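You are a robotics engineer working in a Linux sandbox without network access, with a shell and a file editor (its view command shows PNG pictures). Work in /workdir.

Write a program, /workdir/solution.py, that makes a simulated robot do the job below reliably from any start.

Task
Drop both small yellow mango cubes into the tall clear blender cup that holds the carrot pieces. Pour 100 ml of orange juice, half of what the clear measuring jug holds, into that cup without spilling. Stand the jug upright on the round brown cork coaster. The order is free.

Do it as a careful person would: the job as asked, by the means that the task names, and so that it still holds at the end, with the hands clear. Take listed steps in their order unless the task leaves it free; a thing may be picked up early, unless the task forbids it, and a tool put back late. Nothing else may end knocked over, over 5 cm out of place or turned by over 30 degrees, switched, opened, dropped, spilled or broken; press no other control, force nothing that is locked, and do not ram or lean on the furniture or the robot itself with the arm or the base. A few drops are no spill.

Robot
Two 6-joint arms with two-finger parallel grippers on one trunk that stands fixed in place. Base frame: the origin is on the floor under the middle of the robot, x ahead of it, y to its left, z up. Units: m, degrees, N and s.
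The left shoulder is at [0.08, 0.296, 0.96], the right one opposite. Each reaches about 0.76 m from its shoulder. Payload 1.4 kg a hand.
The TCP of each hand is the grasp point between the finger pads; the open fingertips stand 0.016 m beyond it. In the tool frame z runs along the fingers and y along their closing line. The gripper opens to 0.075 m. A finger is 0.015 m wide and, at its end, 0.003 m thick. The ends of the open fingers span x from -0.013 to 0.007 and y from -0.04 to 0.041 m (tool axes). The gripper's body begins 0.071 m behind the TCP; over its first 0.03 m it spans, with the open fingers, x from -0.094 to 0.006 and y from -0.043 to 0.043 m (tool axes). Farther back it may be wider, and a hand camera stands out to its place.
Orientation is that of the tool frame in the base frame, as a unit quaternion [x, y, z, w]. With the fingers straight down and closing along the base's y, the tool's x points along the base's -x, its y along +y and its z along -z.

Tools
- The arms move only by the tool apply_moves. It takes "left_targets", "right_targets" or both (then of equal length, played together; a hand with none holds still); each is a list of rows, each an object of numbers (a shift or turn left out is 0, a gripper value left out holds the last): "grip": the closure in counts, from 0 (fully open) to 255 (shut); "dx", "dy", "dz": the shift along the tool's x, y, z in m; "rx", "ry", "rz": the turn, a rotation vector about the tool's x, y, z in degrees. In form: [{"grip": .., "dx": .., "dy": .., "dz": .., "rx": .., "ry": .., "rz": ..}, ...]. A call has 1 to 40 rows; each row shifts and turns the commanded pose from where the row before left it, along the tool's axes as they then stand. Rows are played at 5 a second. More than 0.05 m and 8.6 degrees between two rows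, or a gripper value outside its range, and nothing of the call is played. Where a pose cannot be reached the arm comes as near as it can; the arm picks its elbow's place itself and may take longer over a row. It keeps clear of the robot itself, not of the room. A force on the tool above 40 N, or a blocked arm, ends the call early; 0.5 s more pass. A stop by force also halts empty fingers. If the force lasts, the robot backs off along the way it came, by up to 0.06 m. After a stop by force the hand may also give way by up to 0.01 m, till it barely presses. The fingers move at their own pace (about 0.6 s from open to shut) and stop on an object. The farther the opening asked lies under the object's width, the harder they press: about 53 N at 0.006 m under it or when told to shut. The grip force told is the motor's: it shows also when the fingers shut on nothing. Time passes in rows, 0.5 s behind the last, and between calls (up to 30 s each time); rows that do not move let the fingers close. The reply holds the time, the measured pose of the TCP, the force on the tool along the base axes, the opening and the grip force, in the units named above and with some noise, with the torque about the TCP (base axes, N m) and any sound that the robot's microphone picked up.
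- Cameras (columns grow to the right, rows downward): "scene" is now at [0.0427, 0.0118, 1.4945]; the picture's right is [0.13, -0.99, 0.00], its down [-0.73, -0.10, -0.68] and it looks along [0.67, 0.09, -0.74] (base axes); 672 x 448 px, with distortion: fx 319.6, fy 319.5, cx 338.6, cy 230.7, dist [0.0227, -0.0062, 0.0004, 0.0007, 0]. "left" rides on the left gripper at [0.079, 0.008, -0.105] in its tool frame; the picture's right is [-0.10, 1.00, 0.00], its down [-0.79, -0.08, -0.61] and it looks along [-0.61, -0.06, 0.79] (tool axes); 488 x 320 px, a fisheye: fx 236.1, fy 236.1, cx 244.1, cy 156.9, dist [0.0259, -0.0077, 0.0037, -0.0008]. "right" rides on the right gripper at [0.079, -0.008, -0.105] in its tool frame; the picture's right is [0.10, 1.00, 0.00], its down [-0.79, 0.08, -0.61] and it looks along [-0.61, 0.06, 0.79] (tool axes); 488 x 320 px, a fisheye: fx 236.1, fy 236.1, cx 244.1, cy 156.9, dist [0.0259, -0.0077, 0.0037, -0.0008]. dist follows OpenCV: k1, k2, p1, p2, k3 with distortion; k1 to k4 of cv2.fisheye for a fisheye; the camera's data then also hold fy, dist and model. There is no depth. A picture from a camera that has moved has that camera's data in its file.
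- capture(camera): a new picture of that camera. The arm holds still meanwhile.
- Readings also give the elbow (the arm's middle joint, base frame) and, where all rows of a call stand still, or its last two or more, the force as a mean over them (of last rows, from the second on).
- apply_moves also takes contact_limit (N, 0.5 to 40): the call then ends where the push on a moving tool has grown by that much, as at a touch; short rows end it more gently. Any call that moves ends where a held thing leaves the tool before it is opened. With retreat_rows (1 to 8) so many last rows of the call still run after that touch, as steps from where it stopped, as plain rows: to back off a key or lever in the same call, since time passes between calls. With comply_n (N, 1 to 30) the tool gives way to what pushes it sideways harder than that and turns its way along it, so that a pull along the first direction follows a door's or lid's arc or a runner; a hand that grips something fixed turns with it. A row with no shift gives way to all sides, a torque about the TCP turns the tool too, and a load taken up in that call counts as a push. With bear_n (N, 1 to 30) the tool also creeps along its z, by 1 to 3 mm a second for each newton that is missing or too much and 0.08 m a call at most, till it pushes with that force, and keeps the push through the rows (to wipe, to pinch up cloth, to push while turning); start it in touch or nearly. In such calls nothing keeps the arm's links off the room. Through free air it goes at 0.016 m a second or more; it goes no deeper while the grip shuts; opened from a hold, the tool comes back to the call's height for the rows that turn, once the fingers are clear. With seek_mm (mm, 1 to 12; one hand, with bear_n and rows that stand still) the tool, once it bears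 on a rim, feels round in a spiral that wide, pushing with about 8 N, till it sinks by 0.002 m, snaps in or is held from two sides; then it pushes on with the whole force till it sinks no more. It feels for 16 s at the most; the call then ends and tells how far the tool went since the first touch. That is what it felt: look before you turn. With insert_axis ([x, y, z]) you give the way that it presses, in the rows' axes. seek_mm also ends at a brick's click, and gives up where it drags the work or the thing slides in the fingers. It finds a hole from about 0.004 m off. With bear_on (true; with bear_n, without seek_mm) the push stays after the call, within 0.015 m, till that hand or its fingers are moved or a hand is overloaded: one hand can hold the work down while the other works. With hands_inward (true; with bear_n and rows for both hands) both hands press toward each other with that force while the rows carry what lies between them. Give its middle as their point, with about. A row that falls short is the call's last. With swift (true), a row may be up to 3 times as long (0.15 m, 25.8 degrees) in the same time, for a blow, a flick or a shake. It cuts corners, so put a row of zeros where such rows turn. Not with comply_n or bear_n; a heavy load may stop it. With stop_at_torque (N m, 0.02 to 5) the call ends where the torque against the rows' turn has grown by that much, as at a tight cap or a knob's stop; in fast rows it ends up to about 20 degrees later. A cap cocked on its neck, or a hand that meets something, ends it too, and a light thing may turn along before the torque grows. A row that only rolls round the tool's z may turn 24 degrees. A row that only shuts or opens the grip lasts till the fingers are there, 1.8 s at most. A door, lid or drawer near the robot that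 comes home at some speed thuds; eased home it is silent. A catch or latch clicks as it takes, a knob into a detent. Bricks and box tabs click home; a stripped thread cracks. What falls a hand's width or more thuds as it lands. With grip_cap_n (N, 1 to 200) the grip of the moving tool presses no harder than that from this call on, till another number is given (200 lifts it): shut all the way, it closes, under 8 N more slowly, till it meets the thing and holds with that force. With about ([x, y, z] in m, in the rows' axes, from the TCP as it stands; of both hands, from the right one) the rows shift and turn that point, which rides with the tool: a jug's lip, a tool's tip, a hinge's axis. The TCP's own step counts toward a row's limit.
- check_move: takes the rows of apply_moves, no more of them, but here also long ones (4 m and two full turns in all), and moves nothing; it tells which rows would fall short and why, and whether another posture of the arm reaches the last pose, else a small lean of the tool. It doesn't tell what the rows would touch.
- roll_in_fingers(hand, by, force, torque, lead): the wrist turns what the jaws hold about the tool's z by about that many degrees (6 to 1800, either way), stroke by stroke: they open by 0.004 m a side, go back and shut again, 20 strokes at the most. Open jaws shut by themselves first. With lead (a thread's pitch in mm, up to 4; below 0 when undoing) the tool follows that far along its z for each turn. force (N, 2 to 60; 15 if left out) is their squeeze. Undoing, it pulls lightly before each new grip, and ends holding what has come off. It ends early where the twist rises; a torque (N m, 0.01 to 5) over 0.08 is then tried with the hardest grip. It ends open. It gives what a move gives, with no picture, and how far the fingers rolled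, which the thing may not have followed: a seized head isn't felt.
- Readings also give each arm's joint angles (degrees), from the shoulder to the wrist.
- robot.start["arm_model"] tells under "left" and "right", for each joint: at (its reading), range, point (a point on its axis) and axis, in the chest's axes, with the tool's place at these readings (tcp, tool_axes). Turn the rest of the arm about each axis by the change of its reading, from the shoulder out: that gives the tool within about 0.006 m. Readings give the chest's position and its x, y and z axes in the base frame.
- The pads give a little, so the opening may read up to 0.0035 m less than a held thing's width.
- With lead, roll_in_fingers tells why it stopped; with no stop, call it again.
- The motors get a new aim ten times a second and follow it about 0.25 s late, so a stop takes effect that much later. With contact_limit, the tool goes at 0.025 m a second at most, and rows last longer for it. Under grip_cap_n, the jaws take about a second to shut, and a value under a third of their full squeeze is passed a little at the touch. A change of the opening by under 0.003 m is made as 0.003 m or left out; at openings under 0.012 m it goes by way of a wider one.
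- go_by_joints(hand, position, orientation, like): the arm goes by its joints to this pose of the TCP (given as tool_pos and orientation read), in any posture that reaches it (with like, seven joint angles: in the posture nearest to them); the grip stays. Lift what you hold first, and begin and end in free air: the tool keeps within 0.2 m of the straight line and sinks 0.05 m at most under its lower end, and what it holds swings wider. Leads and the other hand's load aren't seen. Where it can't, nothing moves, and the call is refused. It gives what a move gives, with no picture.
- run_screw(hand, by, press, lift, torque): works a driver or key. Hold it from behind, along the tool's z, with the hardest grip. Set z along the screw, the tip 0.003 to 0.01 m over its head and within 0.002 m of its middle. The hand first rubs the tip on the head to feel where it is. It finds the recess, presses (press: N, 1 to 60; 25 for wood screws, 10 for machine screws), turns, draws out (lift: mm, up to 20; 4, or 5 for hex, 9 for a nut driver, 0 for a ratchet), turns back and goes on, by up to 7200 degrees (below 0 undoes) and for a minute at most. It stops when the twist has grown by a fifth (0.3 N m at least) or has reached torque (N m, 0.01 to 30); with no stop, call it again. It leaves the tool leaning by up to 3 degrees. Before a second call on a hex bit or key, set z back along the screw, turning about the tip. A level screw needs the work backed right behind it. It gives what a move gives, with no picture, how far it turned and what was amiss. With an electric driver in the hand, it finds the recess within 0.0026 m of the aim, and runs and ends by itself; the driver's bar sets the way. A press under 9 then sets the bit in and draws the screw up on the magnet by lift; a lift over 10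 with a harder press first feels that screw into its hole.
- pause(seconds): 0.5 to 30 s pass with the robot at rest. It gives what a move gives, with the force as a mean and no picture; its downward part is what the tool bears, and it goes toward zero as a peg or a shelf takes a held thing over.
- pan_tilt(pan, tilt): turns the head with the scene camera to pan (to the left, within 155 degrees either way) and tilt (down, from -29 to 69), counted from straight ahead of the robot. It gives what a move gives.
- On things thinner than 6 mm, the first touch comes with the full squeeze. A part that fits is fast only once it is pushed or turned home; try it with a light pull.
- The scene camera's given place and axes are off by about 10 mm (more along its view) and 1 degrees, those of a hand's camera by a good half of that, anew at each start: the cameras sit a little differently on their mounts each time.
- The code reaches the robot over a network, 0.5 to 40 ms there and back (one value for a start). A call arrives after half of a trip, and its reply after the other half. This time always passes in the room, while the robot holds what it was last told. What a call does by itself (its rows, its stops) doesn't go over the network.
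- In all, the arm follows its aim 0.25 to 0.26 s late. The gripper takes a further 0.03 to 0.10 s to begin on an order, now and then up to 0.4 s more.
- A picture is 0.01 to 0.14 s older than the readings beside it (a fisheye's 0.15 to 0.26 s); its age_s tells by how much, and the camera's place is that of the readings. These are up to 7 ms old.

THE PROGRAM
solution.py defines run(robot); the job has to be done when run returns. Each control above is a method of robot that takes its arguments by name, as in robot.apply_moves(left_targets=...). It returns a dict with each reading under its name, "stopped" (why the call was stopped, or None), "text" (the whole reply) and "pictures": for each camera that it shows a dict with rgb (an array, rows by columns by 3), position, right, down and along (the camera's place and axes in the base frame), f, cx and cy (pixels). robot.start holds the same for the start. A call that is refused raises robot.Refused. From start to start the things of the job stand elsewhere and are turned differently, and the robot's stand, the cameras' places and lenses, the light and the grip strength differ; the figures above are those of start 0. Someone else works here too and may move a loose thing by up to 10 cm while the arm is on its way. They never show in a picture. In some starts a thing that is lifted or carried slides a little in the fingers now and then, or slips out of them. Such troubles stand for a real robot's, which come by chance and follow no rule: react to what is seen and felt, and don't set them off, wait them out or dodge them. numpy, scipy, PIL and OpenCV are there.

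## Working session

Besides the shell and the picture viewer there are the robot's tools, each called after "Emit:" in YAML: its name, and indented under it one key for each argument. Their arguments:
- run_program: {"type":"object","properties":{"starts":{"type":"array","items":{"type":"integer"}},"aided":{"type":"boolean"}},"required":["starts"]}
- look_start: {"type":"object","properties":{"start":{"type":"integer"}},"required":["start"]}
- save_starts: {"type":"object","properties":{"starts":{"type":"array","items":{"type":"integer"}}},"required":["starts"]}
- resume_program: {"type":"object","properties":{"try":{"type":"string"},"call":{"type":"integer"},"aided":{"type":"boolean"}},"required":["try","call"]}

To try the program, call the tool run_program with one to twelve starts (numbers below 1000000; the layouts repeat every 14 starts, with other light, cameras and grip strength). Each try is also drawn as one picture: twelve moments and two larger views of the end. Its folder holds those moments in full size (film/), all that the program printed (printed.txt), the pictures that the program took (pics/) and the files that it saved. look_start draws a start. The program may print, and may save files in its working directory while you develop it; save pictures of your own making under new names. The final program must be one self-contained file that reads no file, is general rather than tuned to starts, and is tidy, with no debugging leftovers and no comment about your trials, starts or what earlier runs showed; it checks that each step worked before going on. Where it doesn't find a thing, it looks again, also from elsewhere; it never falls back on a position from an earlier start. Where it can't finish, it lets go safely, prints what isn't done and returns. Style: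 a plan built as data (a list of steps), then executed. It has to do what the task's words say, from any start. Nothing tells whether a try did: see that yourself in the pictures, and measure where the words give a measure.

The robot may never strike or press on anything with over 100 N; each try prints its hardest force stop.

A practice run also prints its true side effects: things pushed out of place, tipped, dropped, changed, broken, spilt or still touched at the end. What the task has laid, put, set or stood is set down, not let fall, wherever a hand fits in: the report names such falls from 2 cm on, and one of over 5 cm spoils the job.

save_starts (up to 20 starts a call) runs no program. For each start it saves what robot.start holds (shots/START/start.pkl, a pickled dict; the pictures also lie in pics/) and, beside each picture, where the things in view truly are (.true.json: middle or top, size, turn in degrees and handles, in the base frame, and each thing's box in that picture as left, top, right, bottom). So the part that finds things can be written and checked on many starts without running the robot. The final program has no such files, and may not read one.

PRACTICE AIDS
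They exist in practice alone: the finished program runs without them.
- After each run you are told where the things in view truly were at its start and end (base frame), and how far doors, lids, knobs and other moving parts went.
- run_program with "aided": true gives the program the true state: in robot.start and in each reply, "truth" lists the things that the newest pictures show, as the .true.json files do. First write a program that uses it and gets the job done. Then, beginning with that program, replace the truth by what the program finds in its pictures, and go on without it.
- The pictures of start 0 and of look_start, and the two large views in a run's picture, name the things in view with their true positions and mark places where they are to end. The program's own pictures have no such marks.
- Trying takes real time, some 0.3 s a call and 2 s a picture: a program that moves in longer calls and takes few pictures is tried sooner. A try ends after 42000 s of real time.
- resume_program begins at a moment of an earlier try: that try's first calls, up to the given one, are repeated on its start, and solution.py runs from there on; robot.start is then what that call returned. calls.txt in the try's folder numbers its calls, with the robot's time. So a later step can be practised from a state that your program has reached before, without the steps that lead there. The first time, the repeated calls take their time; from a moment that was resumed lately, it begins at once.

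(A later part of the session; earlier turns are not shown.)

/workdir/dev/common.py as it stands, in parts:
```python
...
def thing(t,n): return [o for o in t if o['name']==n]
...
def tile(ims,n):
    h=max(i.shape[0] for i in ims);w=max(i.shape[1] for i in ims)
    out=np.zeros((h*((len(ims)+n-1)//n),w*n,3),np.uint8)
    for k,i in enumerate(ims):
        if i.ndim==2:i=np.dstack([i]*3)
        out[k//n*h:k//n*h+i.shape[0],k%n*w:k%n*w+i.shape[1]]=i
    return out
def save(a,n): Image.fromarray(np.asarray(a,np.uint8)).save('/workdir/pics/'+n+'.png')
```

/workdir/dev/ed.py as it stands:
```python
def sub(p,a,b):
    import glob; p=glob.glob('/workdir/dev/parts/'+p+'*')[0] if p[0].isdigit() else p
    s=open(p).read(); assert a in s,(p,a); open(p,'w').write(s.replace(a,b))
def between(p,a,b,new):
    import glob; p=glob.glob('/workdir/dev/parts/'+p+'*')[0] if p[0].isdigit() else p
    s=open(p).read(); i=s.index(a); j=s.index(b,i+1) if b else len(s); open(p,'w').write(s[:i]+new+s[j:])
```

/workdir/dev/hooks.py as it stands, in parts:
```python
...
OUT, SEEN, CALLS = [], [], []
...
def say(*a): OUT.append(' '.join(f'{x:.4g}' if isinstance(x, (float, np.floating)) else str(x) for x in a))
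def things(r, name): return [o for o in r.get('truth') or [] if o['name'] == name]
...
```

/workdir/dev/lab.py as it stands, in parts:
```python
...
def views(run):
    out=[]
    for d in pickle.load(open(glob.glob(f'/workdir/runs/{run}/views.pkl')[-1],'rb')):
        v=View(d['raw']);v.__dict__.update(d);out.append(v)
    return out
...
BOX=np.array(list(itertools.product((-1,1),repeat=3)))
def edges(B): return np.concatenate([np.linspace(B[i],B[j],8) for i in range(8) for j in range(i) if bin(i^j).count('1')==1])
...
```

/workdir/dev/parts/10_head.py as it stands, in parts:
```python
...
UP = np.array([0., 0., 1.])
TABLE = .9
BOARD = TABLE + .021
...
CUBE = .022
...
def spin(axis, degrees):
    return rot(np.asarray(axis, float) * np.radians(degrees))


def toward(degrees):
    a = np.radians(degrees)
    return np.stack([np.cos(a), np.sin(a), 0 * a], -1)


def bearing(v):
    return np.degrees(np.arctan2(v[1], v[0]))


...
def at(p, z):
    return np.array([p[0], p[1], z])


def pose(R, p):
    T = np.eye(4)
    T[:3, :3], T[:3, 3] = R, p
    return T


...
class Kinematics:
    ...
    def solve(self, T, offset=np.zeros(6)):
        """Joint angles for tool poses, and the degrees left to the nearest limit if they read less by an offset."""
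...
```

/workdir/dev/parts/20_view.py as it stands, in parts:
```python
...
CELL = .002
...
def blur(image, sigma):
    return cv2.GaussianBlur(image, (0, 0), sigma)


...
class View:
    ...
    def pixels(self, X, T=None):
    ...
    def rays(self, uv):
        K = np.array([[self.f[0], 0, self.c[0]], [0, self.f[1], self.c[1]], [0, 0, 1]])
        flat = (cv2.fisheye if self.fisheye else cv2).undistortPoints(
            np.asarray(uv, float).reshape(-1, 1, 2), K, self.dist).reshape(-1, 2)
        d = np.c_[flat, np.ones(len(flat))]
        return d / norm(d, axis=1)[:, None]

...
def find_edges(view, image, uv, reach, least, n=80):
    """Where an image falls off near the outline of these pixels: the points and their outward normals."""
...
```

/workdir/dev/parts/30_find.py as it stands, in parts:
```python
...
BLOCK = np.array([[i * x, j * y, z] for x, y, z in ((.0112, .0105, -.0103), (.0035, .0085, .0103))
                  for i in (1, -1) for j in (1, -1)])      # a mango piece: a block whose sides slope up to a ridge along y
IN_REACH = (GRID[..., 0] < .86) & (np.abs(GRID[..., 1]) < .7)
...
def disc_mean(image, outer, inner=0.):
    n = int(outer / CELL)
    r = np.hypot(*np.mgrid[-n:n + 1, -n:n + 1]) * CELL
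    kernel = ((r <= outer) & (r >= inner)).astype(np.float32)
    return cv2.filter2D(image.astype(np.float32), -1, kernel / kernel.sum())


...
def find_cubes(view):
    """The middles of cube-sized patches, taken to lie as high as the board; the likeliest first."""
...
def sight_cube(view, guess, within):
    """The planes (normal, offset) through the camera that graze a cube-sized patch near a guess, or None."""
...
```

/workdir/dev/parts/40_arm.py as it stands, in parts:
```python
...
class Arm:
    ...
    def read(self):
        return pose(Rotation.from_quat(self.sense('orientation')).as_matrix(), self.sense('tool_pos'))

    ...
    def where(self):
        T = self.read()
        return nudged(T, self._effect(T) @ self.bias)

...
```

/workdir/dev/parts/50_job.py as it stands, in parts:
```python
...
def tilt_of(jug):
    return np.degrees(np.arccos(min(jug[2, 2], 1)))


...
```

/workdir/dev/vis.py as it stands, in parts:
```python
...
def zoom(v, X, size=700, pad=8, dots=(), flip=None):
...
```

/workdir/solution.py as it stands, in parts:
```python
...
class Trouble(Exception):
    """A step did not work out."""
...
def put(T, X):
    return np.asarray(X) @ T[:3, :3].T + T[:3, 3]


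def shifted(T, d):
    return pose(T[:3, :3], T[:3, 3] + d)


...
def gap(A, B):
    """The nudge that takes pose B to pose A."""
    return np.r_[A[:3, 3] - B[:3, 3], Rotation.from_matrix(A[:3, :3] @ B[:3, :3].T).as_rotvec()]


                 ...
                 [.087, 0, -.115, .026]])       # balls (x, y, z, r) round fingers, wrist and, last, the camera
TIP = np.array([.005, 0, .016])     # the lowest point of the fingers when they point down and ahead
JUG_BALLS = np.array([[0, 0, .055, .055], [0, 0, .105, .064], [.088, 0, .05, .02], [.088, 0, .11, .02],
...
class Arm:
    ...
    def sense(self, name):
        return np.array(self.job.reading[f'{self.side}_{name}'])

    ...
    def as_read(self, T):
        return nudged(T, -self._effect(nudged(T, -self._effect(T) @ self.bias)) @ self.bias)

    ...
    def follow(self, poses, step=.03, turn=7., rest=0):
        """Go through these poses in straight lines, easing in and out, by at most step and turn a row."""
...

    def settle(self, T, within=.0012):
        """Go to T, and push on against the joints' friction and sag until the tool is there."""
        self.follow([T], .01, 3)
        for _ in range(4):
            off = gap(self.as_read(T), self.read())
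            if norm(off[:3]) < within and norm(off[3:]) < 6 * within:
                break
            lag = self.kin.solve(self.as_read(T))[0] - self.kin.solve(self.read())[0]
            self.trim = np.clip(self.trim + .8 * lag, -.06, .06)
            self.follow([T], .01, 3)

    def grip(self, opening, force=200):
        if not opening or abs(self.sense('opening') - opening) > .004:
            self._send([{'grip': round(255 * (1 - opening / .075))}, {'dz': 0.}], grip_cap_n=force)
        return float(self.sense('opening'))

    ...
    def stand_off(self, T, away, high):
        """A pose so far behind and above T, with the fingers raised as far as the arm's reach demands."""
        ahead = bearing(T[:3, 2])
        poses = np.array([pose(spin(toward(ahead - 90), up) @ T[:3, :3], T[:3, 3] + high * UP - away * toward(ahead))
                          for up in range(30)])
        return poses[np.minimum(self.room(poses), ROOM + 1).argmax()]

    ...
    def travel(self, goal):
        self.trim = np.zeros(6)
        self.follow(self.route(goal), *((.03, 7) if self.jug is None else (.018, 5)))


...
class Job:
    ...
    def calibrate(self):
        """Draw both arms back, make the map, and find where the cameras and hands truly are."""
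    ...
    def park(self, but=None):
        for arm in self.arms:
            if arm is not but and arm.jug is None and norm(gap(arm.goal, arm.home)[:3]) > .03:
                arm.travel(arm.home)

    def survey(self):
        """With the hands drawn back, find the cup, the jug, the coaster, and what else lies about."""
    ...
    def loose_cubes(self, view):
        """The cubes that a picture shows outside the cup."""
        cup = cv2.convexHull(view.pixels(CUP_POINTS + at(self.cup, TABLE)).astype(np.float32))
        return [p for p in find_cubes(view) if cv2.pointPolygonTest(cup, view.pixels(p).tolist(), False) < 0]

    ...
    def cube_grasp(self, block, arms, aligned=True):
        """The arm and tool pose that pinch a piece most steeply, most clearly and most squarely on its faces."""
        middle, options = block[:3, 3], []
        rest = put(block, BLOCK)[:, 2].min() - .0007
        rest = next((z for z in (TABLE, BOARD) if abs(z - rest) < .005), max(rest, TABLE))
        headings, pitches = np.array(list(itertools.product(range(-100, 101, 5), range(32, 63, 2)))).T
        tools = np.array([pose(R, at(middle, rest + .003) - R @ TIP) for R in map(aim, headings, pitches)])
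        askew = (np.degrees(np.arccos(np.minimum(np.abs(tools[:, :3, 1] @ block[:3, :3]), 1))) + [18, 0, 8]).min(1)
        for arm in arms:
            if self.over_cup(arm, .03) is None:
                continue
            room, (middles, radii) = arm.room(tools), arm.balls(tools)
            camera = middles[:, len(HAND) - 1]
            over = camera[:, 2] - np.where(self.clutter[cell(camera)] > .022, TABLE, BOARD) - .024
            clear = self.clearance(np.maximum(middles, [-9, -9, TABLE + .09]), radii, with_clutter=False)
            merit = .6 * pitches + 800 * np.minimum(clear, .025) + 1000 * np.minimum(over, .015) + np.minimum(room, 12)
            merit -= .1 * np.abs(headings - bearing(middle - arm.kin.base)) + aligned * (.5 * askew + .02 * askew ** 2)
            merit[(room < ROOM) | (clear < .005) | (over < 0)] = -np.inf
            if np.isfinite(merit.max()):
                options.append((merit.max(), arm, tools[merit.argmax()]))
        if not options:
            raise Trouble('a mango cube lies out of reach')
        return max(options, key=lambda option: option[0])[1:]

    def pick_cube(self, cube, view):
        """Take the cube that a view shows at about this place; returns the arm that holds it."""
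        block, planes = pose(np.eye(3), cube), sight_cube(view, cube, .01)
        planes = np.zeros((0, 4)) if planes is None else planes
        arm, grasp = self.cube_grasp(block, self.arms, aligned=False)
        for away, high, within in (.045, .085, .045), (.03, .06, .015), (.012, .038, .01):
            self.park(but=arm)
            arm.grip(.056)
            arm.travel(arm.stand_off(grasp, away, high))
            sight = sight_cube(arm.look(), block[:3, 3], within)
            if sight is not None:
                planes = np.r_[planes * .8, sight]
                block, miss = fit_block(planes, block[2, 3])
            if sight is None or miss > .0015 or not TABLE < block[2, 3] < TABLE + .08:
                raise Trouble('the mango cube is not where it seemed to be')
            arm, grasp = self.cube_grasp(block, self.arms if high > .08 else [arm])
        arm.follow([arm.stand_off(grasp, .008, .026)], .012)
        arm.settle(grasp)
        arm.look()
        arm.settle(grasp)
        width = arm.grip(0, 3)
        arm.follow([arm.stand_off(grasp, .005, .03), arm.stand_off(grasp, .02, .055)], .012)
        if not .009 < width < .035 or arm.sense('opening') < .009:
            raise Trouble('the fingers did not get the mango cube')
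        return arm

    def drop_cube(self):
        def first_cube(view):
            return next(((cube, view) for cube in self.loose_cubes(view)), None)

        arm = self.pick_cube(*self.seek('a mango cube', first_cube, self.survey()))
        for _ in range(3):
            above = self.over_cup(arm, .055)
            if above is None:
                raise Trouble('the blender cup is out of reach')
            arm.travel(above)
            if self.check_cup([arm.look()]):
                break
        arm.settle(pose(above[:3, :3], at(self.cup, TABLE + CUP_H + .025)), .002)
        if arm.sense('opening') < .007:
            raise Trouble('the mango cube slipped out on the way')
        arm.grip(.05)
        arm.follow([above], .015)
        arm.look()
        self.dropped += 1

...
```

View /workdir/pics/z.png

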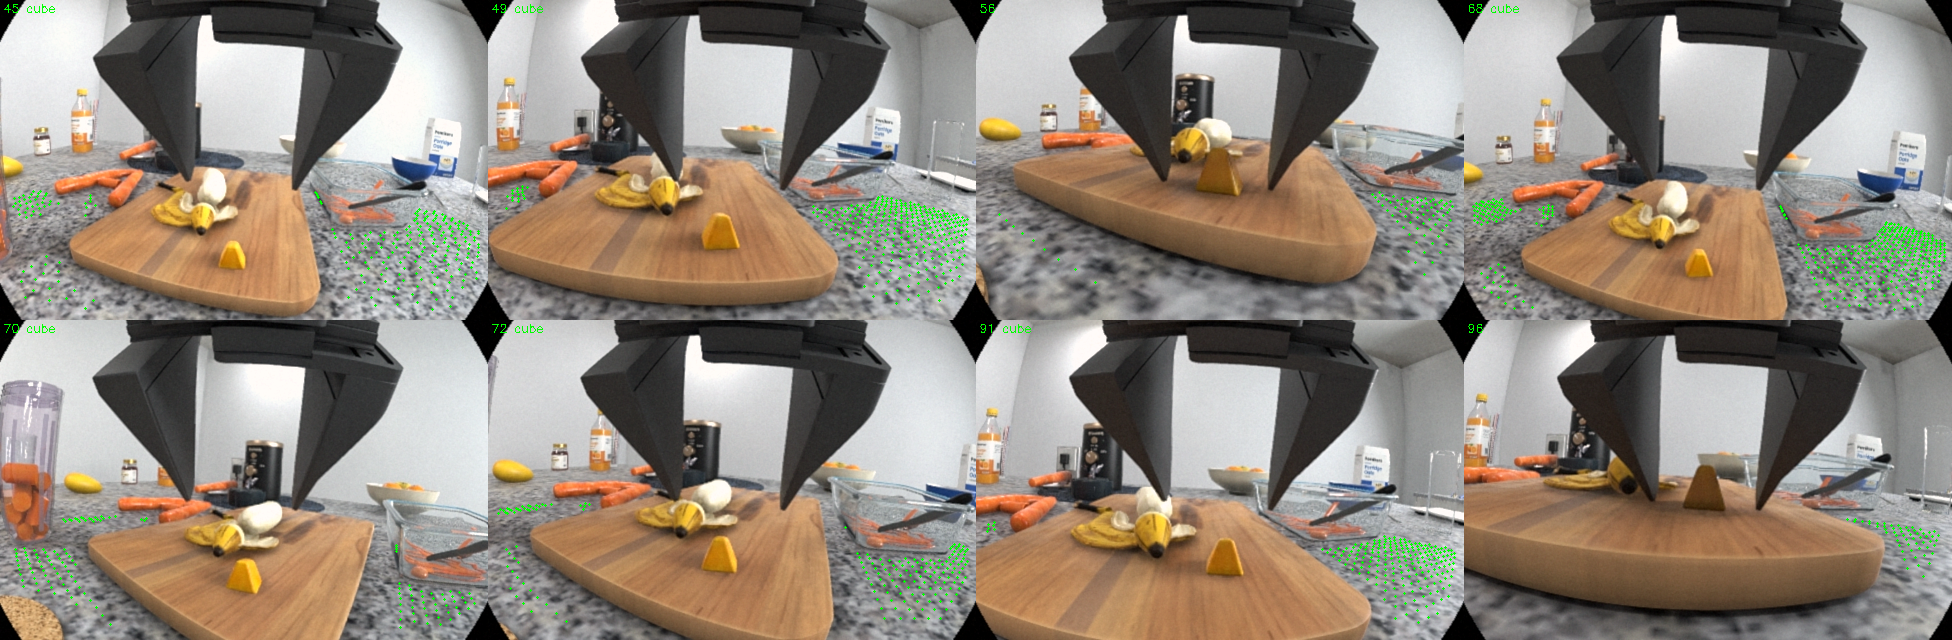

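```bash
cd /workdir/dev; cat > t.py <<'E'
from lab import *
def planes(v,X):
    r,g,b=np.moveaxis(blur(v.rgb,.6),2,0); y=np.minimum((g-b)/(g+b+20),.45)
    e,n=find_edges(v,y,v.pixels(X),5,.015,48)
    t=n[:,::-1]*[-1,1]
    N=np.cross(v.rays(e+t),v.rays(e-t))@v.T[:3,:3].T;N/=norm(N,axis=1)[:,None]
    return np.c_[N,N@v.T[:3,3]]
D={0:{},1:{}}
for run in '005_start2 006_start0 006_start3 006_start7 006_start13'.split():
    c=None
    for v in views(run):
        if not v.fisheye: c=None
        if v.tag=='cube': c=v.block[:3,3] if hasattr(v,'block') else v.cube
        if c is None or not v.ties or not .975<v.T[2,3]<1.09 or norm(v.T[:3,3]-c)>.25 or v.tag=='cup': continue
        o=min(thing(v.truth,'mango piece'),key=lambda o:norm(c-o['centre']));k=int(o['size'][0]<.0235)
        L=D[k].setdefault((run,*o['centre'],o['yaw']),[])
        if len(L)<4:L.append((v,c))
ims=[]
for k in 0,1:
    keys=list(D[k]);x=np.zeros(25+3*len(keys));c0=[at(D[k][q][0][1],.9315) for q in keys]
    B0=BLOCK-np.sign(BLOCK)*.001
    def X(x,i): return (B0+x[:24].reshape(8,3))@spin(UP,keys[i][-1]).T+c0[i]+x[25+3*i:28+3*i]
    for it in range(3):
        P=[np.concatenate([planes(v,X(x,i)) for v,_ in D[k][q]]) for i,q in enumerate(keys)]
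        def mis(x): return np.concatenate([((X(x,i)@p[:,:3].T).max(0)+.001+x[24]-p[:,3])/.0003 for i,p in enumerate(P)]+[x[:24]/.002*np.r_[[1,1,9]*4,[1]*12],x[24:25]/.0001,x[25:]/.003])
        f=least_squares(mis,x,loss='cauchy',x_scale=.001);x=f.x
    print(np.abs(f.fun).mean()*.3,x[24]*1e3);print((B0+x[:24].reshape(8,3)).T*1e3)
    for i,q in enumerate(keys):
        print(q,len(D[k][q]),(c0[i]+x[25+3*i:28+3*i]-at(q[1:],.9315))*1e3)
        ims+=[zoom(v,BOX*.016+c0[i],240,2,[edges(X(x,i))]) for v,_ in D[k][q][:2]]
save(tile(ims,8),'z')
E
python t.py
```

```text
0.5476138325111874 -2.2759989433024237
[[ 13.5   9.2 -10.1 -14.    4.7   2.5  -6.8  -4.2]
 [ 11.5 -14.2   8.8  -8.    8.3 -12.1   9.7  -6.6]
 [-10.7  -9.4  -9.3  -9.3   8.5  17.3   7.5  13.7]]
('005_start2', 0.603, -0.109, 0.933, 162.0) 4 [ 2.4  1.7 -1.5]
('006_start0', 0.627, -0.159, 0.933, 178.0) 4 [-1.1  4.  -0.9]
('006_start3', 0.603, -0.217, 0.933, 136.0) 4 [-2.2 -3.4  0.3]
('006_start7', 0.623, 0.08, 0.933, 131.0) 3 [-0.1 -0.6  0.5]
('006_start13', 0.673, -0.261, 0.933, -83.0) 3 [-3.   1.9  0.1]
('006_start13', 0.686, -0.264, 0.933, -73.0) 3 [-2.9  1.7 -0.1]
('006_start13', 0.702, -0.264, 0.933, -96.0) 3 [-0.7  2.6 -1.4]
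0.7502985539116704 -2.564344145399303
[[ 15.1   5.9 -10.1 -11.1   2.9   5.6  -5.4  -7.3]
 [ 16.4 -12.9   7.8  -9.7   8.7  -8.3  12.4  -7.4]
 [-15.7  -9.3  -9.3  -9.3  10.1  12.7   8.9  11.6]]
('005_start2', 0.652, -0.312, 0.932, 12.0) 3 [-1.3 -0.4  0.6]
('006_start0', 0.593, -0.296, 0.932, 89.0) 4 [-6.2  5.8  2.8]
('006_start3', 0.614, -0.34, 0.932, 119.0) 4 [ 1.7 -2.8 -0. ]
('006_start7', 0.665, -0.081, 0.932, 164.0) 4 [ 3.3  1.9 -0.7]
('006_start13', 0.734, -0.292, 0.932, 176.0) 3 [-0.1  3.8 -0.9]
```

View /workdir/pics/z.png

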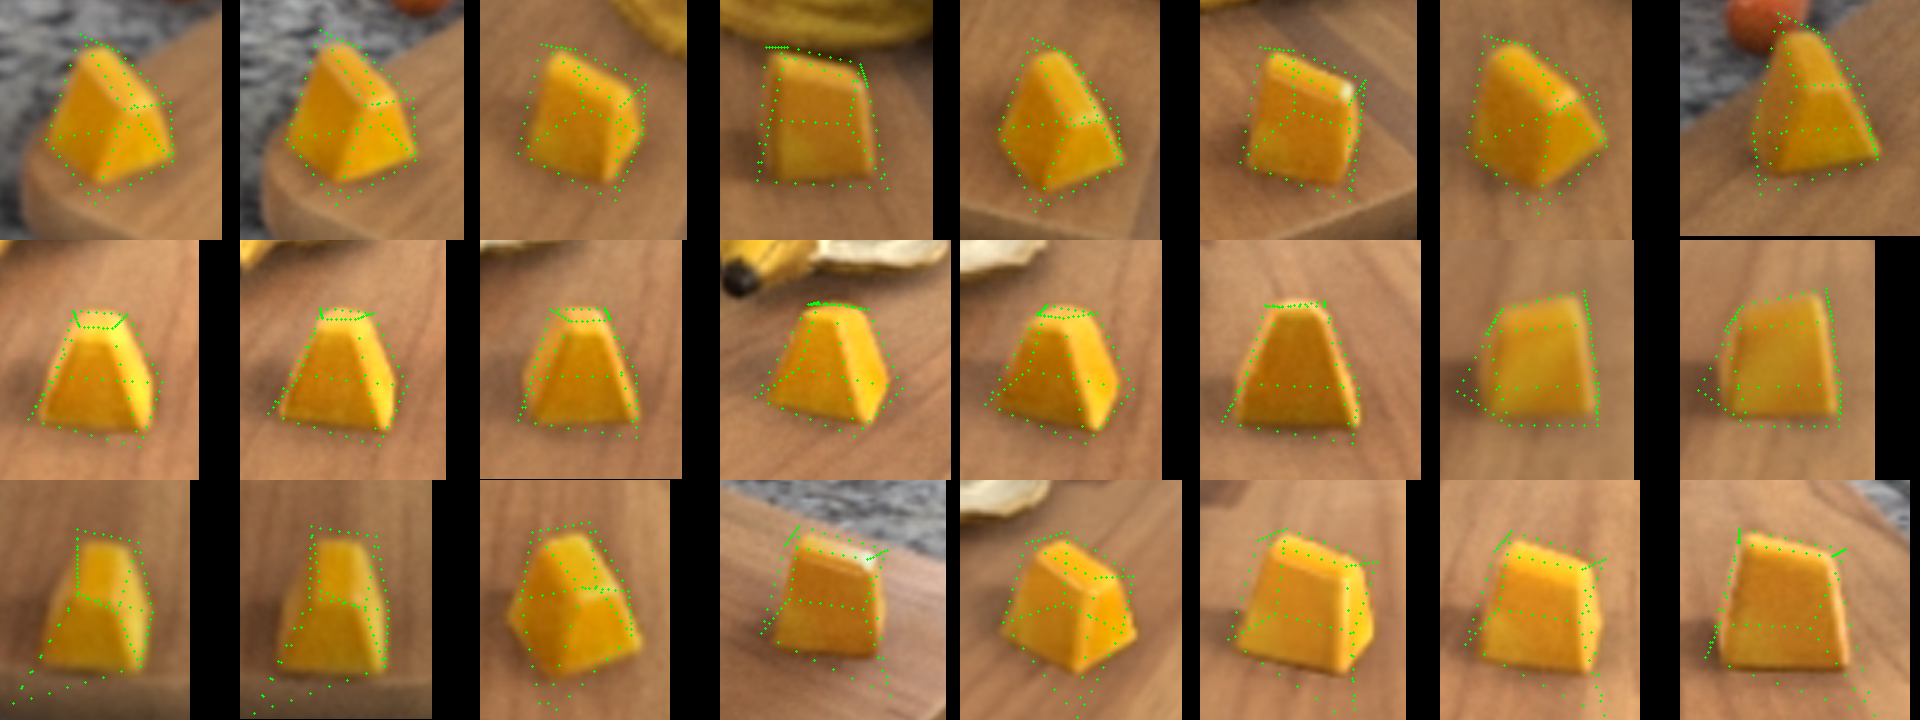

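```bash
cd /workdir/dev; python - <<'E'
s=open('t.py').read()
i=s.index('ims=[]')
s=s[:i]+'''ims=[]
for k in 0,1:
    keys=list(D[k]);x=np.zeros(24+3*len(keys));c0=[at(D[k][q][0][1],.9315) for q in keys]
    B0=BLOCK-np.sign(BLOCK)*.0015
    def X(x,i): return (B0+x[:24].reshape(8,3))@spin(UP,keys[i][-1]).T+c0[i]+x[24+3*i:27+3*i]
    for it in range(3):
        P=[(i,planes(v,np.concatenate([X(x,i)+b*.001 for b in BOX]))) for i,q in enumerate(keys) for v,_ in D[k][q]]
        P=[(i,p) for i,p in P if len(p)>30]
        def res(x,i,p):
            r=(X(x,i)@p[:,:3].T).max(0)+.0015-p[:,3];N=p[:,:3]
            return r-N@np.linalg.solve(N.T@N+2*np.eye(3),N.T@r)
        def mis(x):
            r=np.concatenate([res(x,i,p) for i,p in P])/.0003
            return np.r_[np.sign(r)*np.sqrt(2*np.log1p(r*r/2)),x[:24]/.001*np.r_[[1,1,5]*4,[1]*12],x[24:]/.002]
        f=least_squares(mis,x,x_scale=.001);x=f.x
    print(np.array([np.abs(res(x,i,p)).mean()*1e4 for i,p in P]));print((B0+x[:24].reshape(8,3)).T*1e3)
    for i,q in enumerate(keys):
        print(q,len(D[k][q]),(c0[i]+x[24+3*i:27+3*i]-at(q[1:],.9315))*1e3)
        ims+=[zoom(v,BOX*.016+c0[i],240,2,[edges(X(x,i))]) for v,_ in D[k][q][:2]]
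save(tile(ims,8),'z')
'''
open('t.py','w').write(s)
E
cp t.py shape.py; python t.py
```

```text
[3.8 3.7 3.5 4.3 3.9 4.2 3.7 4.7 4.5 6.1 5.9 6.6 3.9 4.1 3.6 3.5 2.7 3.3 3.1 4.1 3.  4.4 3.2 3.2]
[[ 10.8  10.1  -9.1 -10.    3.4   2.1  -3.6  -4.1]
 [  9.7  -9.    8.5  -7.1   7.1  -8.5   8.   -7.7]
 [ -9.4  -8.5  -8.6  -8.7   6.4  12.7   6.2   9.6]]
('005_start2', 0.603, -0.109, 0.933, 162.0) 4 [ 3.3  3.1 -0.1]
('006_start0', 0.627, -0.159, 0.933, 178.0) 4 [-4.1  3.9  1.8]
('006_start3', 0.603, -0.217, 0.933, 136.0) 4 [-4.1 -4.5  3.5]
('006_start7', 0.623, 0.08, 0.933, 131.0) 3 [ 2.3 -0.1 -0.2]
('006_start13', 0.673, -0.261, 0.933, -83.0) 3 [-2.1  2.3  1.5]
('006_start13', 0.686, -0.264, 0.933, -73.0) 3 [-1.8  1.7 -1.2]
('006_start13', 0.702, -0.264, 0.933, -96.0) 3 [ 2.4  2.3 -2.7]
[3.1 3.  3.7 5.5 4.3 5.  6.7 4.1 7.2 3.5 5.7 2.4 2.9 6.6 2.7 3.4 2.7 2.2]
[[10.7  8.9 -8.7 -8.7  2.1  3.1 -4.  -3.5]
 [ 9.9 -9.4  9.7 -8.1  6.1 -6.5  6.3 -6.2]
 [-9.1 -8.8 -8.4 -8.8  8.2  8.9  7.   8.8]]
('005_start2', 0.652, -0.312, 0.932, 12.0) 3 [ 4.9  0.5 -0. ]
('006_start0', 0.593, -0.296, 0.932, 89.0) 4 [-1.8  3.8  1. ]
('006_start3', 0.614, -0.34, 0.932, 119.0) 4 [-4.5 -4.5  2.7]
('006_start7', 0.665, -0.081, 0.932, 164.0) 4 [ 3.5 -0.4  0. ]
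('006_start13', 0.734, -0.292, 0.932, 176.0) 3 [ 3.5  2.1 -1.4]
```

```bash
cd /workdir/dev; python - <<'E'
s=open('shape.py').read()
s=s.replace("""5,.015,48)
""","""5,.015,48)
    e,n=find_edges(v,y,e,2.5,.015,96)
    n=toward(np.arange(0,360,7.5))[:,:2];e=e[(e@n.T).argmax(0)]
""")
open('shape.py','w').write(s)
E
python shape.py
```

```text
[3.3 2.  2.  2.1 2.2 4.5 2.4 3.7 2.7 2.4 2.4 3.4 2.5 3.7 2.4 4.3 3.9 2.2 3.9 3.3 3.  2.6 2.  2.2]
[[10.3 10.6 -9.1 -9.7  2.2  2.2 -3.5 -3.7]
 [ 8.8 -8.7  9.2 -8.3  8.8 -8.   6.8 -8.3]
 [-8.9 -8.6 -8.8 -8.8  6.  11.4  6.4 10.2]]
('005_start2', 0.603, -0.109, 0.933, 162.0) 4 [ 3.3  3.3 -0.5]
('006_start0', 0.627, -0.159, 0.933, 178.0) 4 [-2.1  5.6  1.3]
('006_start3', 0.603, -0.217, 0.933, 136.0) 4 [-3.1 -1.4  3. ]
('006_start7', 0.623, 0.08, 0.933, 131.0) 3 [ 1.6 -0.2  1.3]
('006_start13', 0.673, -0.261, 0.933, -83.0) 3 [-0.2  3.4 -1. ]
('006_start13', 0.686, -0.264, 0.933, -73.0) 3 [-1.3  1.8  0.7]
('006_start13', 0.702, -0.264, 0.933, -96.0) 3 [ 1.5  2.8 -1.9]
[2.3 1.5 1.6 2.9 2.1 2.3 4.5 3.  4.6 2.6 3.9 2.3 1.6 3.4 2.2 2.6 1.8 1.1]
[[10.1 10.5 -8.3 -9.5  2.1  3.1 -3.7 -3.1]
 [ 9.4 -9.2 10.  -9.   6.4 -6.7  6.5 -6.2]
 [-9.  -8.6 -8.8 -8.6  6.9  9.1  6.   8.9]]
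('005_start2', 0.652, -0.312, 0.932, 12.0) 3 [ 6.1  1.8 -1.9]
('006_start0', 0.593, -0.296, 0.932, 89.0) 4 [-2.1  5.9  0.7]
('006_start3', 0.614, -0.34, 0.932, 119.0) 4 [-2.  -5.5  4.4]
('006_start7', 0.665, -0.081, 0.932, 164.0) 4 [2.3 0.3 1.1]
('006_start13', 0.734, -0.292, 0.932, 176.0) 3 [ 2.   2.7 -0.8]
```

View /workdir/pics/z.png

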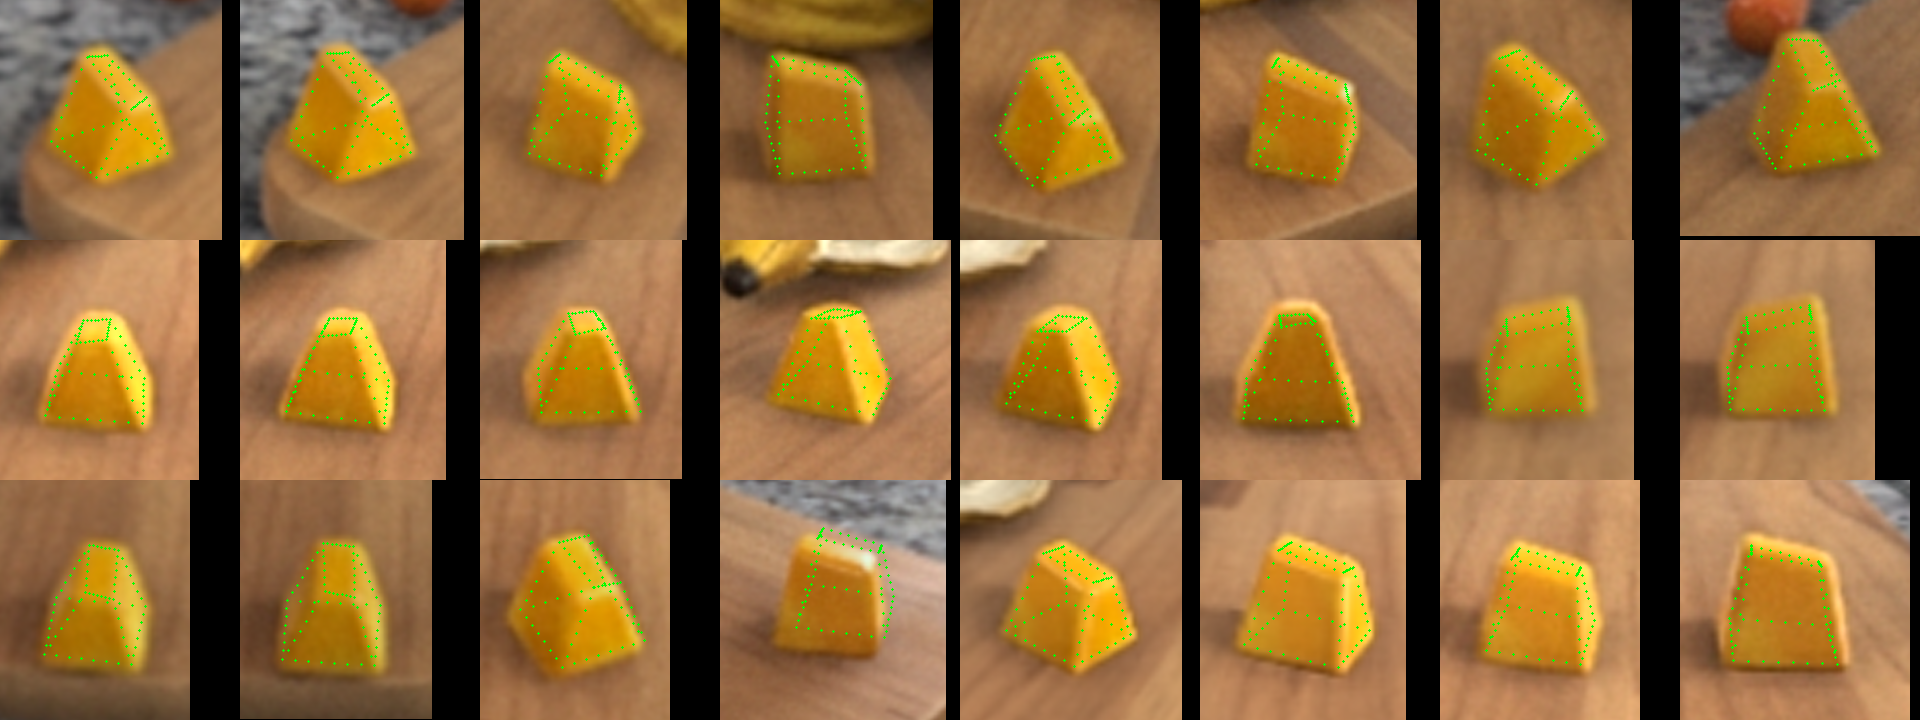

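```bash
cd /workdir/dev; cat > t0.py <<'E'
from ed import *
between('30','BLOCK =','IN_REACH =','''BLOCK = np.array([[side * x, y, z] for side in (1, -1)      # a mango piece: two sides slope up to a ridge along y
                  for x, y, z in ((9.8, 9.1, -8.7), (9.8, -9.1, -8.7), (3, 7, 6.3), (3, -7.3, 10))]) / 1000
ROUNDING = .0015                                            # how far its rounded edges stand out from those corners
''')
between('30','def block_stands','def cell','''def sight_cube(view, guess, within):
    """The planes (normal, offset) through the camera that graze a cube-sized yellow patch near a guess, or None."""
    _, g, b = np.moveaxis(blur(view.rgb, .6), 2, 0)
    yellow = np.minimum((g - b) / (g + b + 20), .45) * (view.tint < .1)
    mask = ndimage.binary_opening((yellow > .29) & (view.tint < .05), np.ones((3, 3)))
    scale = view.f[0] / norm(guess - view.T[:3, 3])
    size, uv = CUBE * scale * CELL, np.moveaxis(np.indices(mask.shape)[::-1], 0, -1)
    score = disc_mean(mask, .55 * size) - disc_mean(mask, 1.1 * size, .75 * size)
    score *= norm(uv - view.pixels(guess), axis=-1) < within * scale
    if score.max() < .5:
        return None
    middle = uv.reshape(-1, 2)[score.argmax()]
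    patches = ndimage.label(mask & (norm(uv - middle, axis=-1) < .8 * CUBE * scale))[0]
    edge = find_edges(view, yellow, uv[patches == np.bincount(patches[patches > 0]).argmax()], 3, .015)[0]
    if len(edge) < 40:
        return None
    out = toward(np.arange(0, 360, 7.5))[:, :2]
    edge, along = edge[(edge @ out.T).argmax(0)], out[:, ::-1] * [-1, 1]
    normals = np.cross(view.rays(edge + along), view.rays(edge - along)) @ view.T[:3, :3].T
    normals /= norm(normals, axis=1)[:, None]
    return np.c_[normals, normals @ view.T[:3, 3]]


def fit_block(planes, eye, guess):
    """The pose of the piece that these planes graze and that lies on the ray from eye to guess; and the mean miss."""
    faces = [np.eye(3)] + [spin(axis, way * tilt) for axis, tilt in (([0, 1, 0], 112), ([1, 0, 0], 96)) for way in (1, -1)]
    stands = np.array([spin(UP, yaw) @ R for R in faces for yaw in range(0, 360, 5)])
    corners, ray = BLOCK @ stands.transpose(0, 2, 1), (guess - eye) / norm(guess - eye)
    across, low = np.eye(3) - np.outer(ray, ray), corners[..., 2].min(1) - ROUNDING
    rows = np.r_[np.c_[planes[:, :3], np.ones(len(planes))], np.c_[across, np.zeros(3)], [[0, 0, 0, 1], [0, 0, 1, 0]]]
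    offsets = np.c_[planes[:, 3] - (corners @ planes[:, :3].T).max(1), np.tile([*across @ eye, ROUNDING], (len(low), 1))]
    weight, rest = np.r_[np.ones(len(planes)), 2.5, 2.5, 2.5, 3, .1], BOARD
    for _ in range(3):
        wanted = np.c_[offsets, rest - low]
        fits = wanted * weight @ np.linalg.pinv(rows * weight[:, None]).T
        off = np.abs(wanted - fits @ rows.T)[:, :len(planes)]
        best = (np.minimum(off, .0015).mean(1) * np.where(stands[:, 2, 2] > .9, 1, 1.2)).argmin()
        foot = fits[best, 2] + low[best]
        rest = min((TABLE, BOARD), key=lambda z: abs(z - foot))
        weight[:len(planes)], weight[-1] = 1 / np.hypot(1, off[best] / .0015), 3 if abs(rest - foot) < .007 else .1
    middle = fits[best, :3]
    return pose(stands[best], middle), off[best].mean() + .1 * norm(across @ (middle - eye))


''')
E
python t0.py; cat > t.py <<'E'
from lab import *
for run in '005_start2 006_start0 006_start3 006_start7 006_start13'.split():
    done=set();n=9
    for v in views(run):
        if v.tag=='survey': S=v;c=None;n=0
        if v.tag=='cube' and c is None:
            c=v.block[:3,3] if hasattr(v,'block') else v.cube;c=min(find_cubes(S),key=lambda p:norm(p-c));P=np.zeros((0,4));B=pose(np.eye(3),c)
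            o=min(thing(v.truth,'mango piece'),key=lambda o:norm(c-o['centre']))
            if str(o['centre']) in done: n=9
            else: print('\n',run[4:],o['yaw'],end=': ')
            done.add(str(o['centre']))
        if not v.fisheye or n>2 or c is None: continue
        s=sight_cube(v,B[:3,3],.03 if n==0 else .012);n+=1
        if s is None: print('None',end=' | ');continue
        P=np.r_[P,s];B,m=fit_block(P,S.T[:3,3],c)
        print((B[:3,3]-at(o['centre'],.9312))*1e3,round((bearing(B[:3,0])-o['yaw']+90)%180-90),round(tilt_of(B)) or '','%.2f'%(m*1e3),end=' | ')
E
python t.py
```

```text
 start2 162.0: [1.9 3.1 0.3] -2  0.57 | [2.  3.1 0.3] -2  0.47 | [2.1 3.2 0.3] -2  0.46 | 
 start2 12.0: [0.6 1.7 0.6] 3  0.61 | [0.8 1.6 0.6] 3  0.53 | [1.  1.5 0.6] 3  0.51 | 
 start0 89.0: [-3.6  6.   0.1] -4  0.57 | [-3.4  6.   0.1] 1  0.53 | [-3.3  6.   0.1] -4  0.51 | 
 start0 178.0: [-1.5  5.5  0.2] 2  0.61 | [-1.6  5.4  0.6] 2  0.68 | 
 start3 136.0: [-0.  -1.7  0.2] -1  0.60 | [-0.1 -2.   0.6] -1  0.59 | [-0.1 -2.   0.9] -1  0.57 | 
 start3 119.0: [-0.5 -3.4  0.2] 1  0.54 | [ 0.1 -3.3 -0.1] 1  0.67 | 
 start7 131.0: [3.4 0.7 0.2] -1  0.68 | [2.7 0.9 1. ] -1  0.64 | [2.4 0.7 1.3] -1  0.60 | 
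 start7 164.0: [2.4 0.1 0. ] 1  0.39 | [2.3 0.2 0.1] -4  0.39 | [2.4 0.2 0. ] -4  0.43 | 
 start13 176.0: [-1.5  2.2 -0.2] -6  0.44 | [-1.2  2.4 -0.3] -6  0.50 | [-1.2  2.4 -0.4] -6  0.46 | 
 start13 -83.0: [-1.9  2.5 -0.2] -2  0.58 | [-1.7  2.5 -0.2] -2  0.53 | [-1.5  2.6 -0.2] -2  0.54 | 
 start13 -73.0: [-2.8  2.8 -0.1] 3  0.58 | [-2.1  2.6  0.1] -2  0.78 | [-2.1  2.7  0.2] -2  0.76 | 
 start13 -96.0: [-2.9  2.6  0.1] 1  0.75 | [-2.5  2.8  0.2] 1  0.71 | [-2.5  2.8  0.3] 1  0.67 | 
```

```bash
cd /workdir/dev; cat > t0.py <<'E'
from ed import *
sub('40',"TIP = np.array([.005, 0, .016]) ","TIP = np.array([.006, 0, .016]) ")
between('40','    def settle','    def grip','''    def settle(self, T, within=.0018):
        """Go to T, and push on against the joints' friction and sag until the tool is there."""
        self.follow([T], .01, 3)
        for _ in range(3):
            off = gap(self.as_read(T), self.read())
            if norm(off[:3]) < within and norm(off[3:]) < 7 * within:
                break
            lag = self.kin.solve(self.as_read(T))[0] - self.kin.solve(self.read())[0]
            self.trim = np.clip(self.trim + .9 * lag, -.06, .06)
            self.follow([T], .01, 3)

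''')
sub('50','''        rest = put(block, BLOCK)[:, 2].min() - .0007
        rest = next((z for z in (TABLE, BOARD) if abs(z - rest) < .005), max(rest, TABLE))
''','''        tip = at(middle, max(put(block, BLOCK)[:, 2].min() - ROUNDING, TABLE) + .005)
''')
sub('50',"pose(R, at(middle, rest + .003) - R @ TIP) for","pose(R, tip + at(.002 * R[:, 2], 0) - R @ TIP) for")
between('50','    def pick_cube','    def drop_cube','''    def pick_cube(self, cube, eye):
        """Take the cube that was seen from eye at about this place; returns the arm that holds it."""
        block, planes = pose(np.eye(3), cube), np.zeros((0, 4))

        def look(within):
            nonlocal block, planes
            sight = sight_cube(arm.look(), block[:3, 3], within)
            if sight is not None:
                planes = np.r_[planes, sight]
                block, miss = fit_block(planes, eye, cube)
            if sight is None or miss > .0016 or not TABLE < block[2, 3] < TABLE + .08:
                raise Trouble('the mango cube is not where it seemed to be')

        arm, grasp = self.cube_grasp(block, self.arms, aligned=False)
        arm.grip(.056)
        arm.travel(arm.stand_off(grasp, .045, .085))
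        look(.04)
        arm, grasp = self.cube_grasp(block, self.arms)
        hold = grasp[:3, 3] - block[:3, 3]
        self.park(but=arm)
        arm.grip(.056)
        arm.travel(arm.stand_off(grasp, .01, .045))
        arm.settle(arm.stand_off(grasp, .003, .022), .004)
        look(.01)
        grasp = pose(grasp[:3, :3], block[:3, 3] + hold)
        arm.settle(grasp)
        width = arm.grip(0, 3)
        arm.follow([arm.stand_off(grasp, .005, .03), arm.stand_off(grasp, .015, .05)], .012)
        if not .009 < width < .035 or arm.sense('opening') < .009:
            raise Trouble('the fingers did not get the mango cube')
        return arm

''')
sub('50',"return next(((cube, view) for cube","return next(((cube, view.T[:3, 3]) for cube")
E
python t0.py
cat > e5.py <<'E'
@dev
def run(robot):
    job = Job(robot); job.calibrate(); S = job.survey(); cubes = job.loose_cubes(S)[:2]; eye = S.T[:3, 3]
    cg = Job.cube_grasp; turn = [0]; last = [0]
    def cg2(self, block, arms, aligned=True):
        r = cg(self, pose(spin(UP, turn[0]) @ block[:3, :3], block[:3, 3]), arms[1:], aligned); last[0] = r[1]; return r
    Job.cube_grasp = cg2
    def true(p): return min(things(SPY.last, 'mango piece'), key=lambda o: norm(p - o['centre']))
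    offs = [c - true(c)['centre'] for c in cubes]
    for c, off in zip(cubes, offs):
        for turn[0] in 90, 0, 70, 25, 110, 90:
            try:
                o = true(c) if things(SPY.last, 'mango piece') else None
                try: job.pick_cube(c, eye); ok = 'ok'
                except Trouble as e: ok = str(e)
                arm = job.arms[1]; g = [k for k in CALLS if k['kw'].get('grip_cap_n') == 3][-1]; b = CALLS[g['n'] - 2]
                o, p = (min(things(k, 'mango piece'), key=lambda o: norm(c - o['centre'])) for k in (b, g))
                say('RES', ok, 'off ridge %.0f' % ((bearing(last[0][:3, 2]) - o['yaw'] + 45) % 180 - 45), 'pitch %.0f' % np.degrees(np.arcsin(-last[0][2, 2])), 'w', g['right_opening'], arm.sense('opening'), 'F', g['right_finger_force'], 'hand', (np.array(g['right_tool_pos']) - b['right_tool_pos']) * 1e3, 'cube', (np.array(p['centre']) - o['centre']) * 1e3, p['yaw'] - o['yaw'], o['tilt'], p['tilt'], true(c)['tilt'])
                if ok == 'ok': arm.settle(shifted(last[0], .002 * UP), .003)
                arm.grip(.056); arm.follow([arm.stand_off(last[0], .01, .05)])
                c = true(c)['centre'] + off
            except Trouble as e: say('RES TROUBLE', e)
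E
cat parts/*.py hooks.py e5.py > ../solution.py
```

```text
(no output)
```

Emit:
run_program:
  starts: [1,9,11]
  aided: true

```text
start 1: the program ran to its end; ended at 275 s after 185 calls; force stops 0; side effects: none; picture: runs/007_start1/film.png
truly, at the start (base frame, m): mango piece middle [0.606, -0.175, 0.933], turned 140.0 degrees; blender cup middle [0.53, -0.051, 0.995], turned -90.0 degrees; mango piece middle [0.655, -0.339, 0.932], turned 11.0 degrees; measuring jug middle [0.523, 0.139, 0.972], turned -130.0 degrees; coaster middle [0.412, -0.193, 0.903], turned 45.0 degrees; top island utensil unit drawer middle [0.552, 0.28, 0.78], slid to 0.0 (shut 0.0, open 0.475); carrot piece middle [0.521, -0.046, 0.938], turned -39.0 degrees; carrot piece middle [0.523, -0.057, 0.961], turned -5.0 degrees; carrot piece middle [0.548, -0.04, 0.964], turned 22.0 degrees; carrot piece middle [0.523, -0.064, 0.985], turned 64.0 degrees; carrot piece middle [0.522, -0.051, 0.915], turned 5.0 degrees; carrot piece middle [0.544, -0.047, 0.914], turned 5.0 degrees; carrot piece middle [0.542, -0.066, 0.941], turned 12.0 degrees; mango middle [0.729, 0.302, 0.926], turned -21.0 degrees
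truly, at the end (base frame, m): mango piece middle [0.594, -0.173, 0.933], turned -138.0 degrees; blender cup middle [0.53, -0.051, 0.995], turned -90.0 degrees; mango piece middle [0.67, -0.338, 0.932], turned 41.0 degrees; measuring jug middle [0.523, 0.139, 0.972], turned -130.0 degrees; coaster middle [0.412, -0.193, 0.903], turned 45.0 degrees; foot end of the peeled banana middle [0.738, -0.258, 0.942], turned 104.0 degrees; banana peel middle [0.732, -0.216, 0.936], turned -90.0 degrees; lower middle banana chunk middle [0.774, -0.25, 0.94], turned 104.0 degrees; chopping board middle [0.78, -0.263, 0.911], turned -90.0 degrees; upper middle banana chunk middle [0.811, -0.241, 0.938], turned 104.0 degrees; banana tip middle [0.849, -0.228, 0.936], turned 104.0 degrees; vegetable peeler middle [0.807, -0.54, 0.943], turned -150.0 degrees; glass dish middle [0.856, -0.492, 0.934], turned -85.0 degrees; carrot piece middle [0.523, -0.064, 0.985], turned 64.0 degrees; carrot piece middle [0.523, -0.057, 0.961], turned -5.0 degrees; carrot piece middle [0.548, -0.04, 0.964], turned 22.0 degrees
truly, parts that move: top island utensil unit drawer slides from 0 (shut) to 475 (open) mm: 0 at the start, 0 to 0 on the way, 0 at the end

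start 9: the program ran to its end; ended at 279 s after 197 calls; force stops 0; side effects: none; picture: runs/007_start9/film.png
truly, at the start (base frame, m): mango piece middle [0.623, -0.106, 0.933], turned -149.0 degrees; blender cup middle [0.53, -0.001, 0.995], turned -90.0 degrees; mango piece middle [0.63, -0.307, 0.932], turned 130.0 degrees; measuring jug middle [0.554, 0.173, 0.972], turned 39.0 degrees; coaster middle [0.407, -0.174, 0.903], turned -161.0 degrees; top island utensil unit drawer middle [0.552, 0.33, 0.78], slid to 0.0 (shut 0.0, open 0.475); carrot piece middle [0.521, 0.004, 0.938], turned -39.0 degrees; carrot piece middle [0.548, 0.01, 0.964], turned 22.0 degrees; carrot piece middle [0.523, -0.007, 0.961], turned -5.0 degrees; carrot piece middle [0.523, -0.014, 0.985], turned 64.0 degrees; carrot piece middle [0.522, -0.001, 0.915], turned 5.0 degrees; carrot piece middle [0.544, 0.003, 0.914], turned 5.0 degrees; carrot piece middle [0.542, -0.016, 0.941], turned 12.0 degrees; mango middle [0.729, 0.352, 0.926], turned -21.0 degrees
truly, at the end (base frame, m): mango piece middle [0.655, -0.022, 0.912], turned 179.0 degrees; blender cup middle [0.53, -0.001, 0.995], turned -90.0 degrees; mango piece middle [0.657, -0.312, 0.932], turned 170.0 degrees; measuring jug middle [0.554, 0.173, 0.972], turned 39.0 degrees; coaster middle [0.407, -0.174, 0.903], turned -161.0 degrees; carrot piece middle [0.542, -0.016, 0.941], turned 12.0 degrees; carrot piece middle [0.548, 0.01, 0.964], turned 22.0 degrees; carrot piece middle [0.523, -0.014, 0.985], turned 64.0 degrees; carrot piece middle [0.523, -0.007, 0.961], turned -5.0 degrees; carrot piece middle [0.544, 0.003, 0.914], turned 5.0 degrees; carrot piece middle [0.521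, 0.004, 0.938], turned -39.0 degrees; carrot piece middle [0.522, -0.001, 0.915], turned 5.0 degrees; banana peel middle [0.732, -0.166, 0.936], turned -90.0 degrees; foot end of the peeled banana middle [0.737, -0.207, 0.942], turned 103.0 degrees; carrot middle [0.823, -0.015, 0.912], turned -160.0 degrees; carrot end middle [0.807, 0.028, 0.91], turned -93.0 degrees
truly, parts that move: top island utensil unit drawer slides from 0 (shut) to 475 (open) mm: 0 at the start, 0 to 0 on the way, 0 at the end; peeler swivel turns from -30 (shut) to 30 (open) degrees: 18.7 at the start, 18.7 to 18.7 on the way, 18.7 at the end

start 11: the program ran to its end; ended at 278 s after 192 calls; force stops 0; side effects: none; picture: runs/007_start11/film.png
truly, at the start (base frame, m): mango piece middle [0.594, -0.187, 0.933], turned 10.0 degrees; blender cup middle [0.53, -0.001, 0.995], turned -90.0 degrees; mango piece middle [0.657, -0.282, 0.932], turned -167.0 degrees; measuring jug middle [0.418, 0.196, 0.972], turned 142.0 degrees; coaster middle [0.499, -0.257, 0.903], turned 80.0 degrees; top island utensil unit drawer middle [0.552, 0.33, 0.78], slid to 0.0 (shut 0.0, open 0.475); carrot piece middle [0.521, 0.004, 0.938], turned -39.0 degrees; carrot piece middle [0.548, 0.01, 0.964], turned 22.0 degrees; carrot piece middle [0.523, -0.007, 0.961], turned -5.0 degrees; carrot piece middle [0.523, -0.014, 0.985], turned 64.0 degrees; carrot piece middle [0.522, -0.001, 0.915], turned 5.0 degrees; carrot piece middle [0.544, 0.003, 0.914], turned 5.0 degrees; carrot piece middle [0.542, -0.016, 0.941], turned 12.0 degrees; mango middle [0.729, 0.352, 0.926], turned -21.0 degrees
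truly, at the end (base frame, m): mango piece middle [0.588, -0.194, 0.933], turned 40.0 degrees; blender cup middle [0.53, -0.001, 0.995], turned -90.0 degrees; mango piece middle [0.654, -0.292, 0.932], turned -158.0 degrees; measuring jug middle [0.418, 0.196, 0.972], turned 142.0 degrees; coaster middle [0.499, -0.257, 0.903], turned 80.0 degrees; banana peel middle [0.732, -0.166, 0.936], turned -90.0 degrees; foot end of the peeled banana middle [0.738, -0.207, 0.942], turned 104.0 degrees; carrot piece middle [0.523, -0.014, 0.985], turned 64.0 degrees; carrot piece middle [0.523, -0.007, 0.961], turned -5.0 degrees; carrot piece middle [0.548, 0.01, 0.964], turned 22.0 degrees; lower middle banana chunk middle [0.774, -0.2, 0.94], turned 104.0 degrees; carrot piece middle [0.521, 0.004, 0.938], turned -39.0 degrees; carrot piece middle [0.522, -0.001, 0.915], turned 5.0 degrees; chopping board middle [0.78, -0.213, 0.911], turned -90.0 degrees; upper middle banana chunk middle [0.811, -0.191, 0.938], turned 104.0 degrees; banana tip middle [0.849, -0.178, 0.936], turned 104.0 degrees
truly, parts that move: top island utensil unit drawer slides from 0 (shut) to 475 (open) mm: 0 at the start, 0 to 0 on the way, 0 at the end
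```

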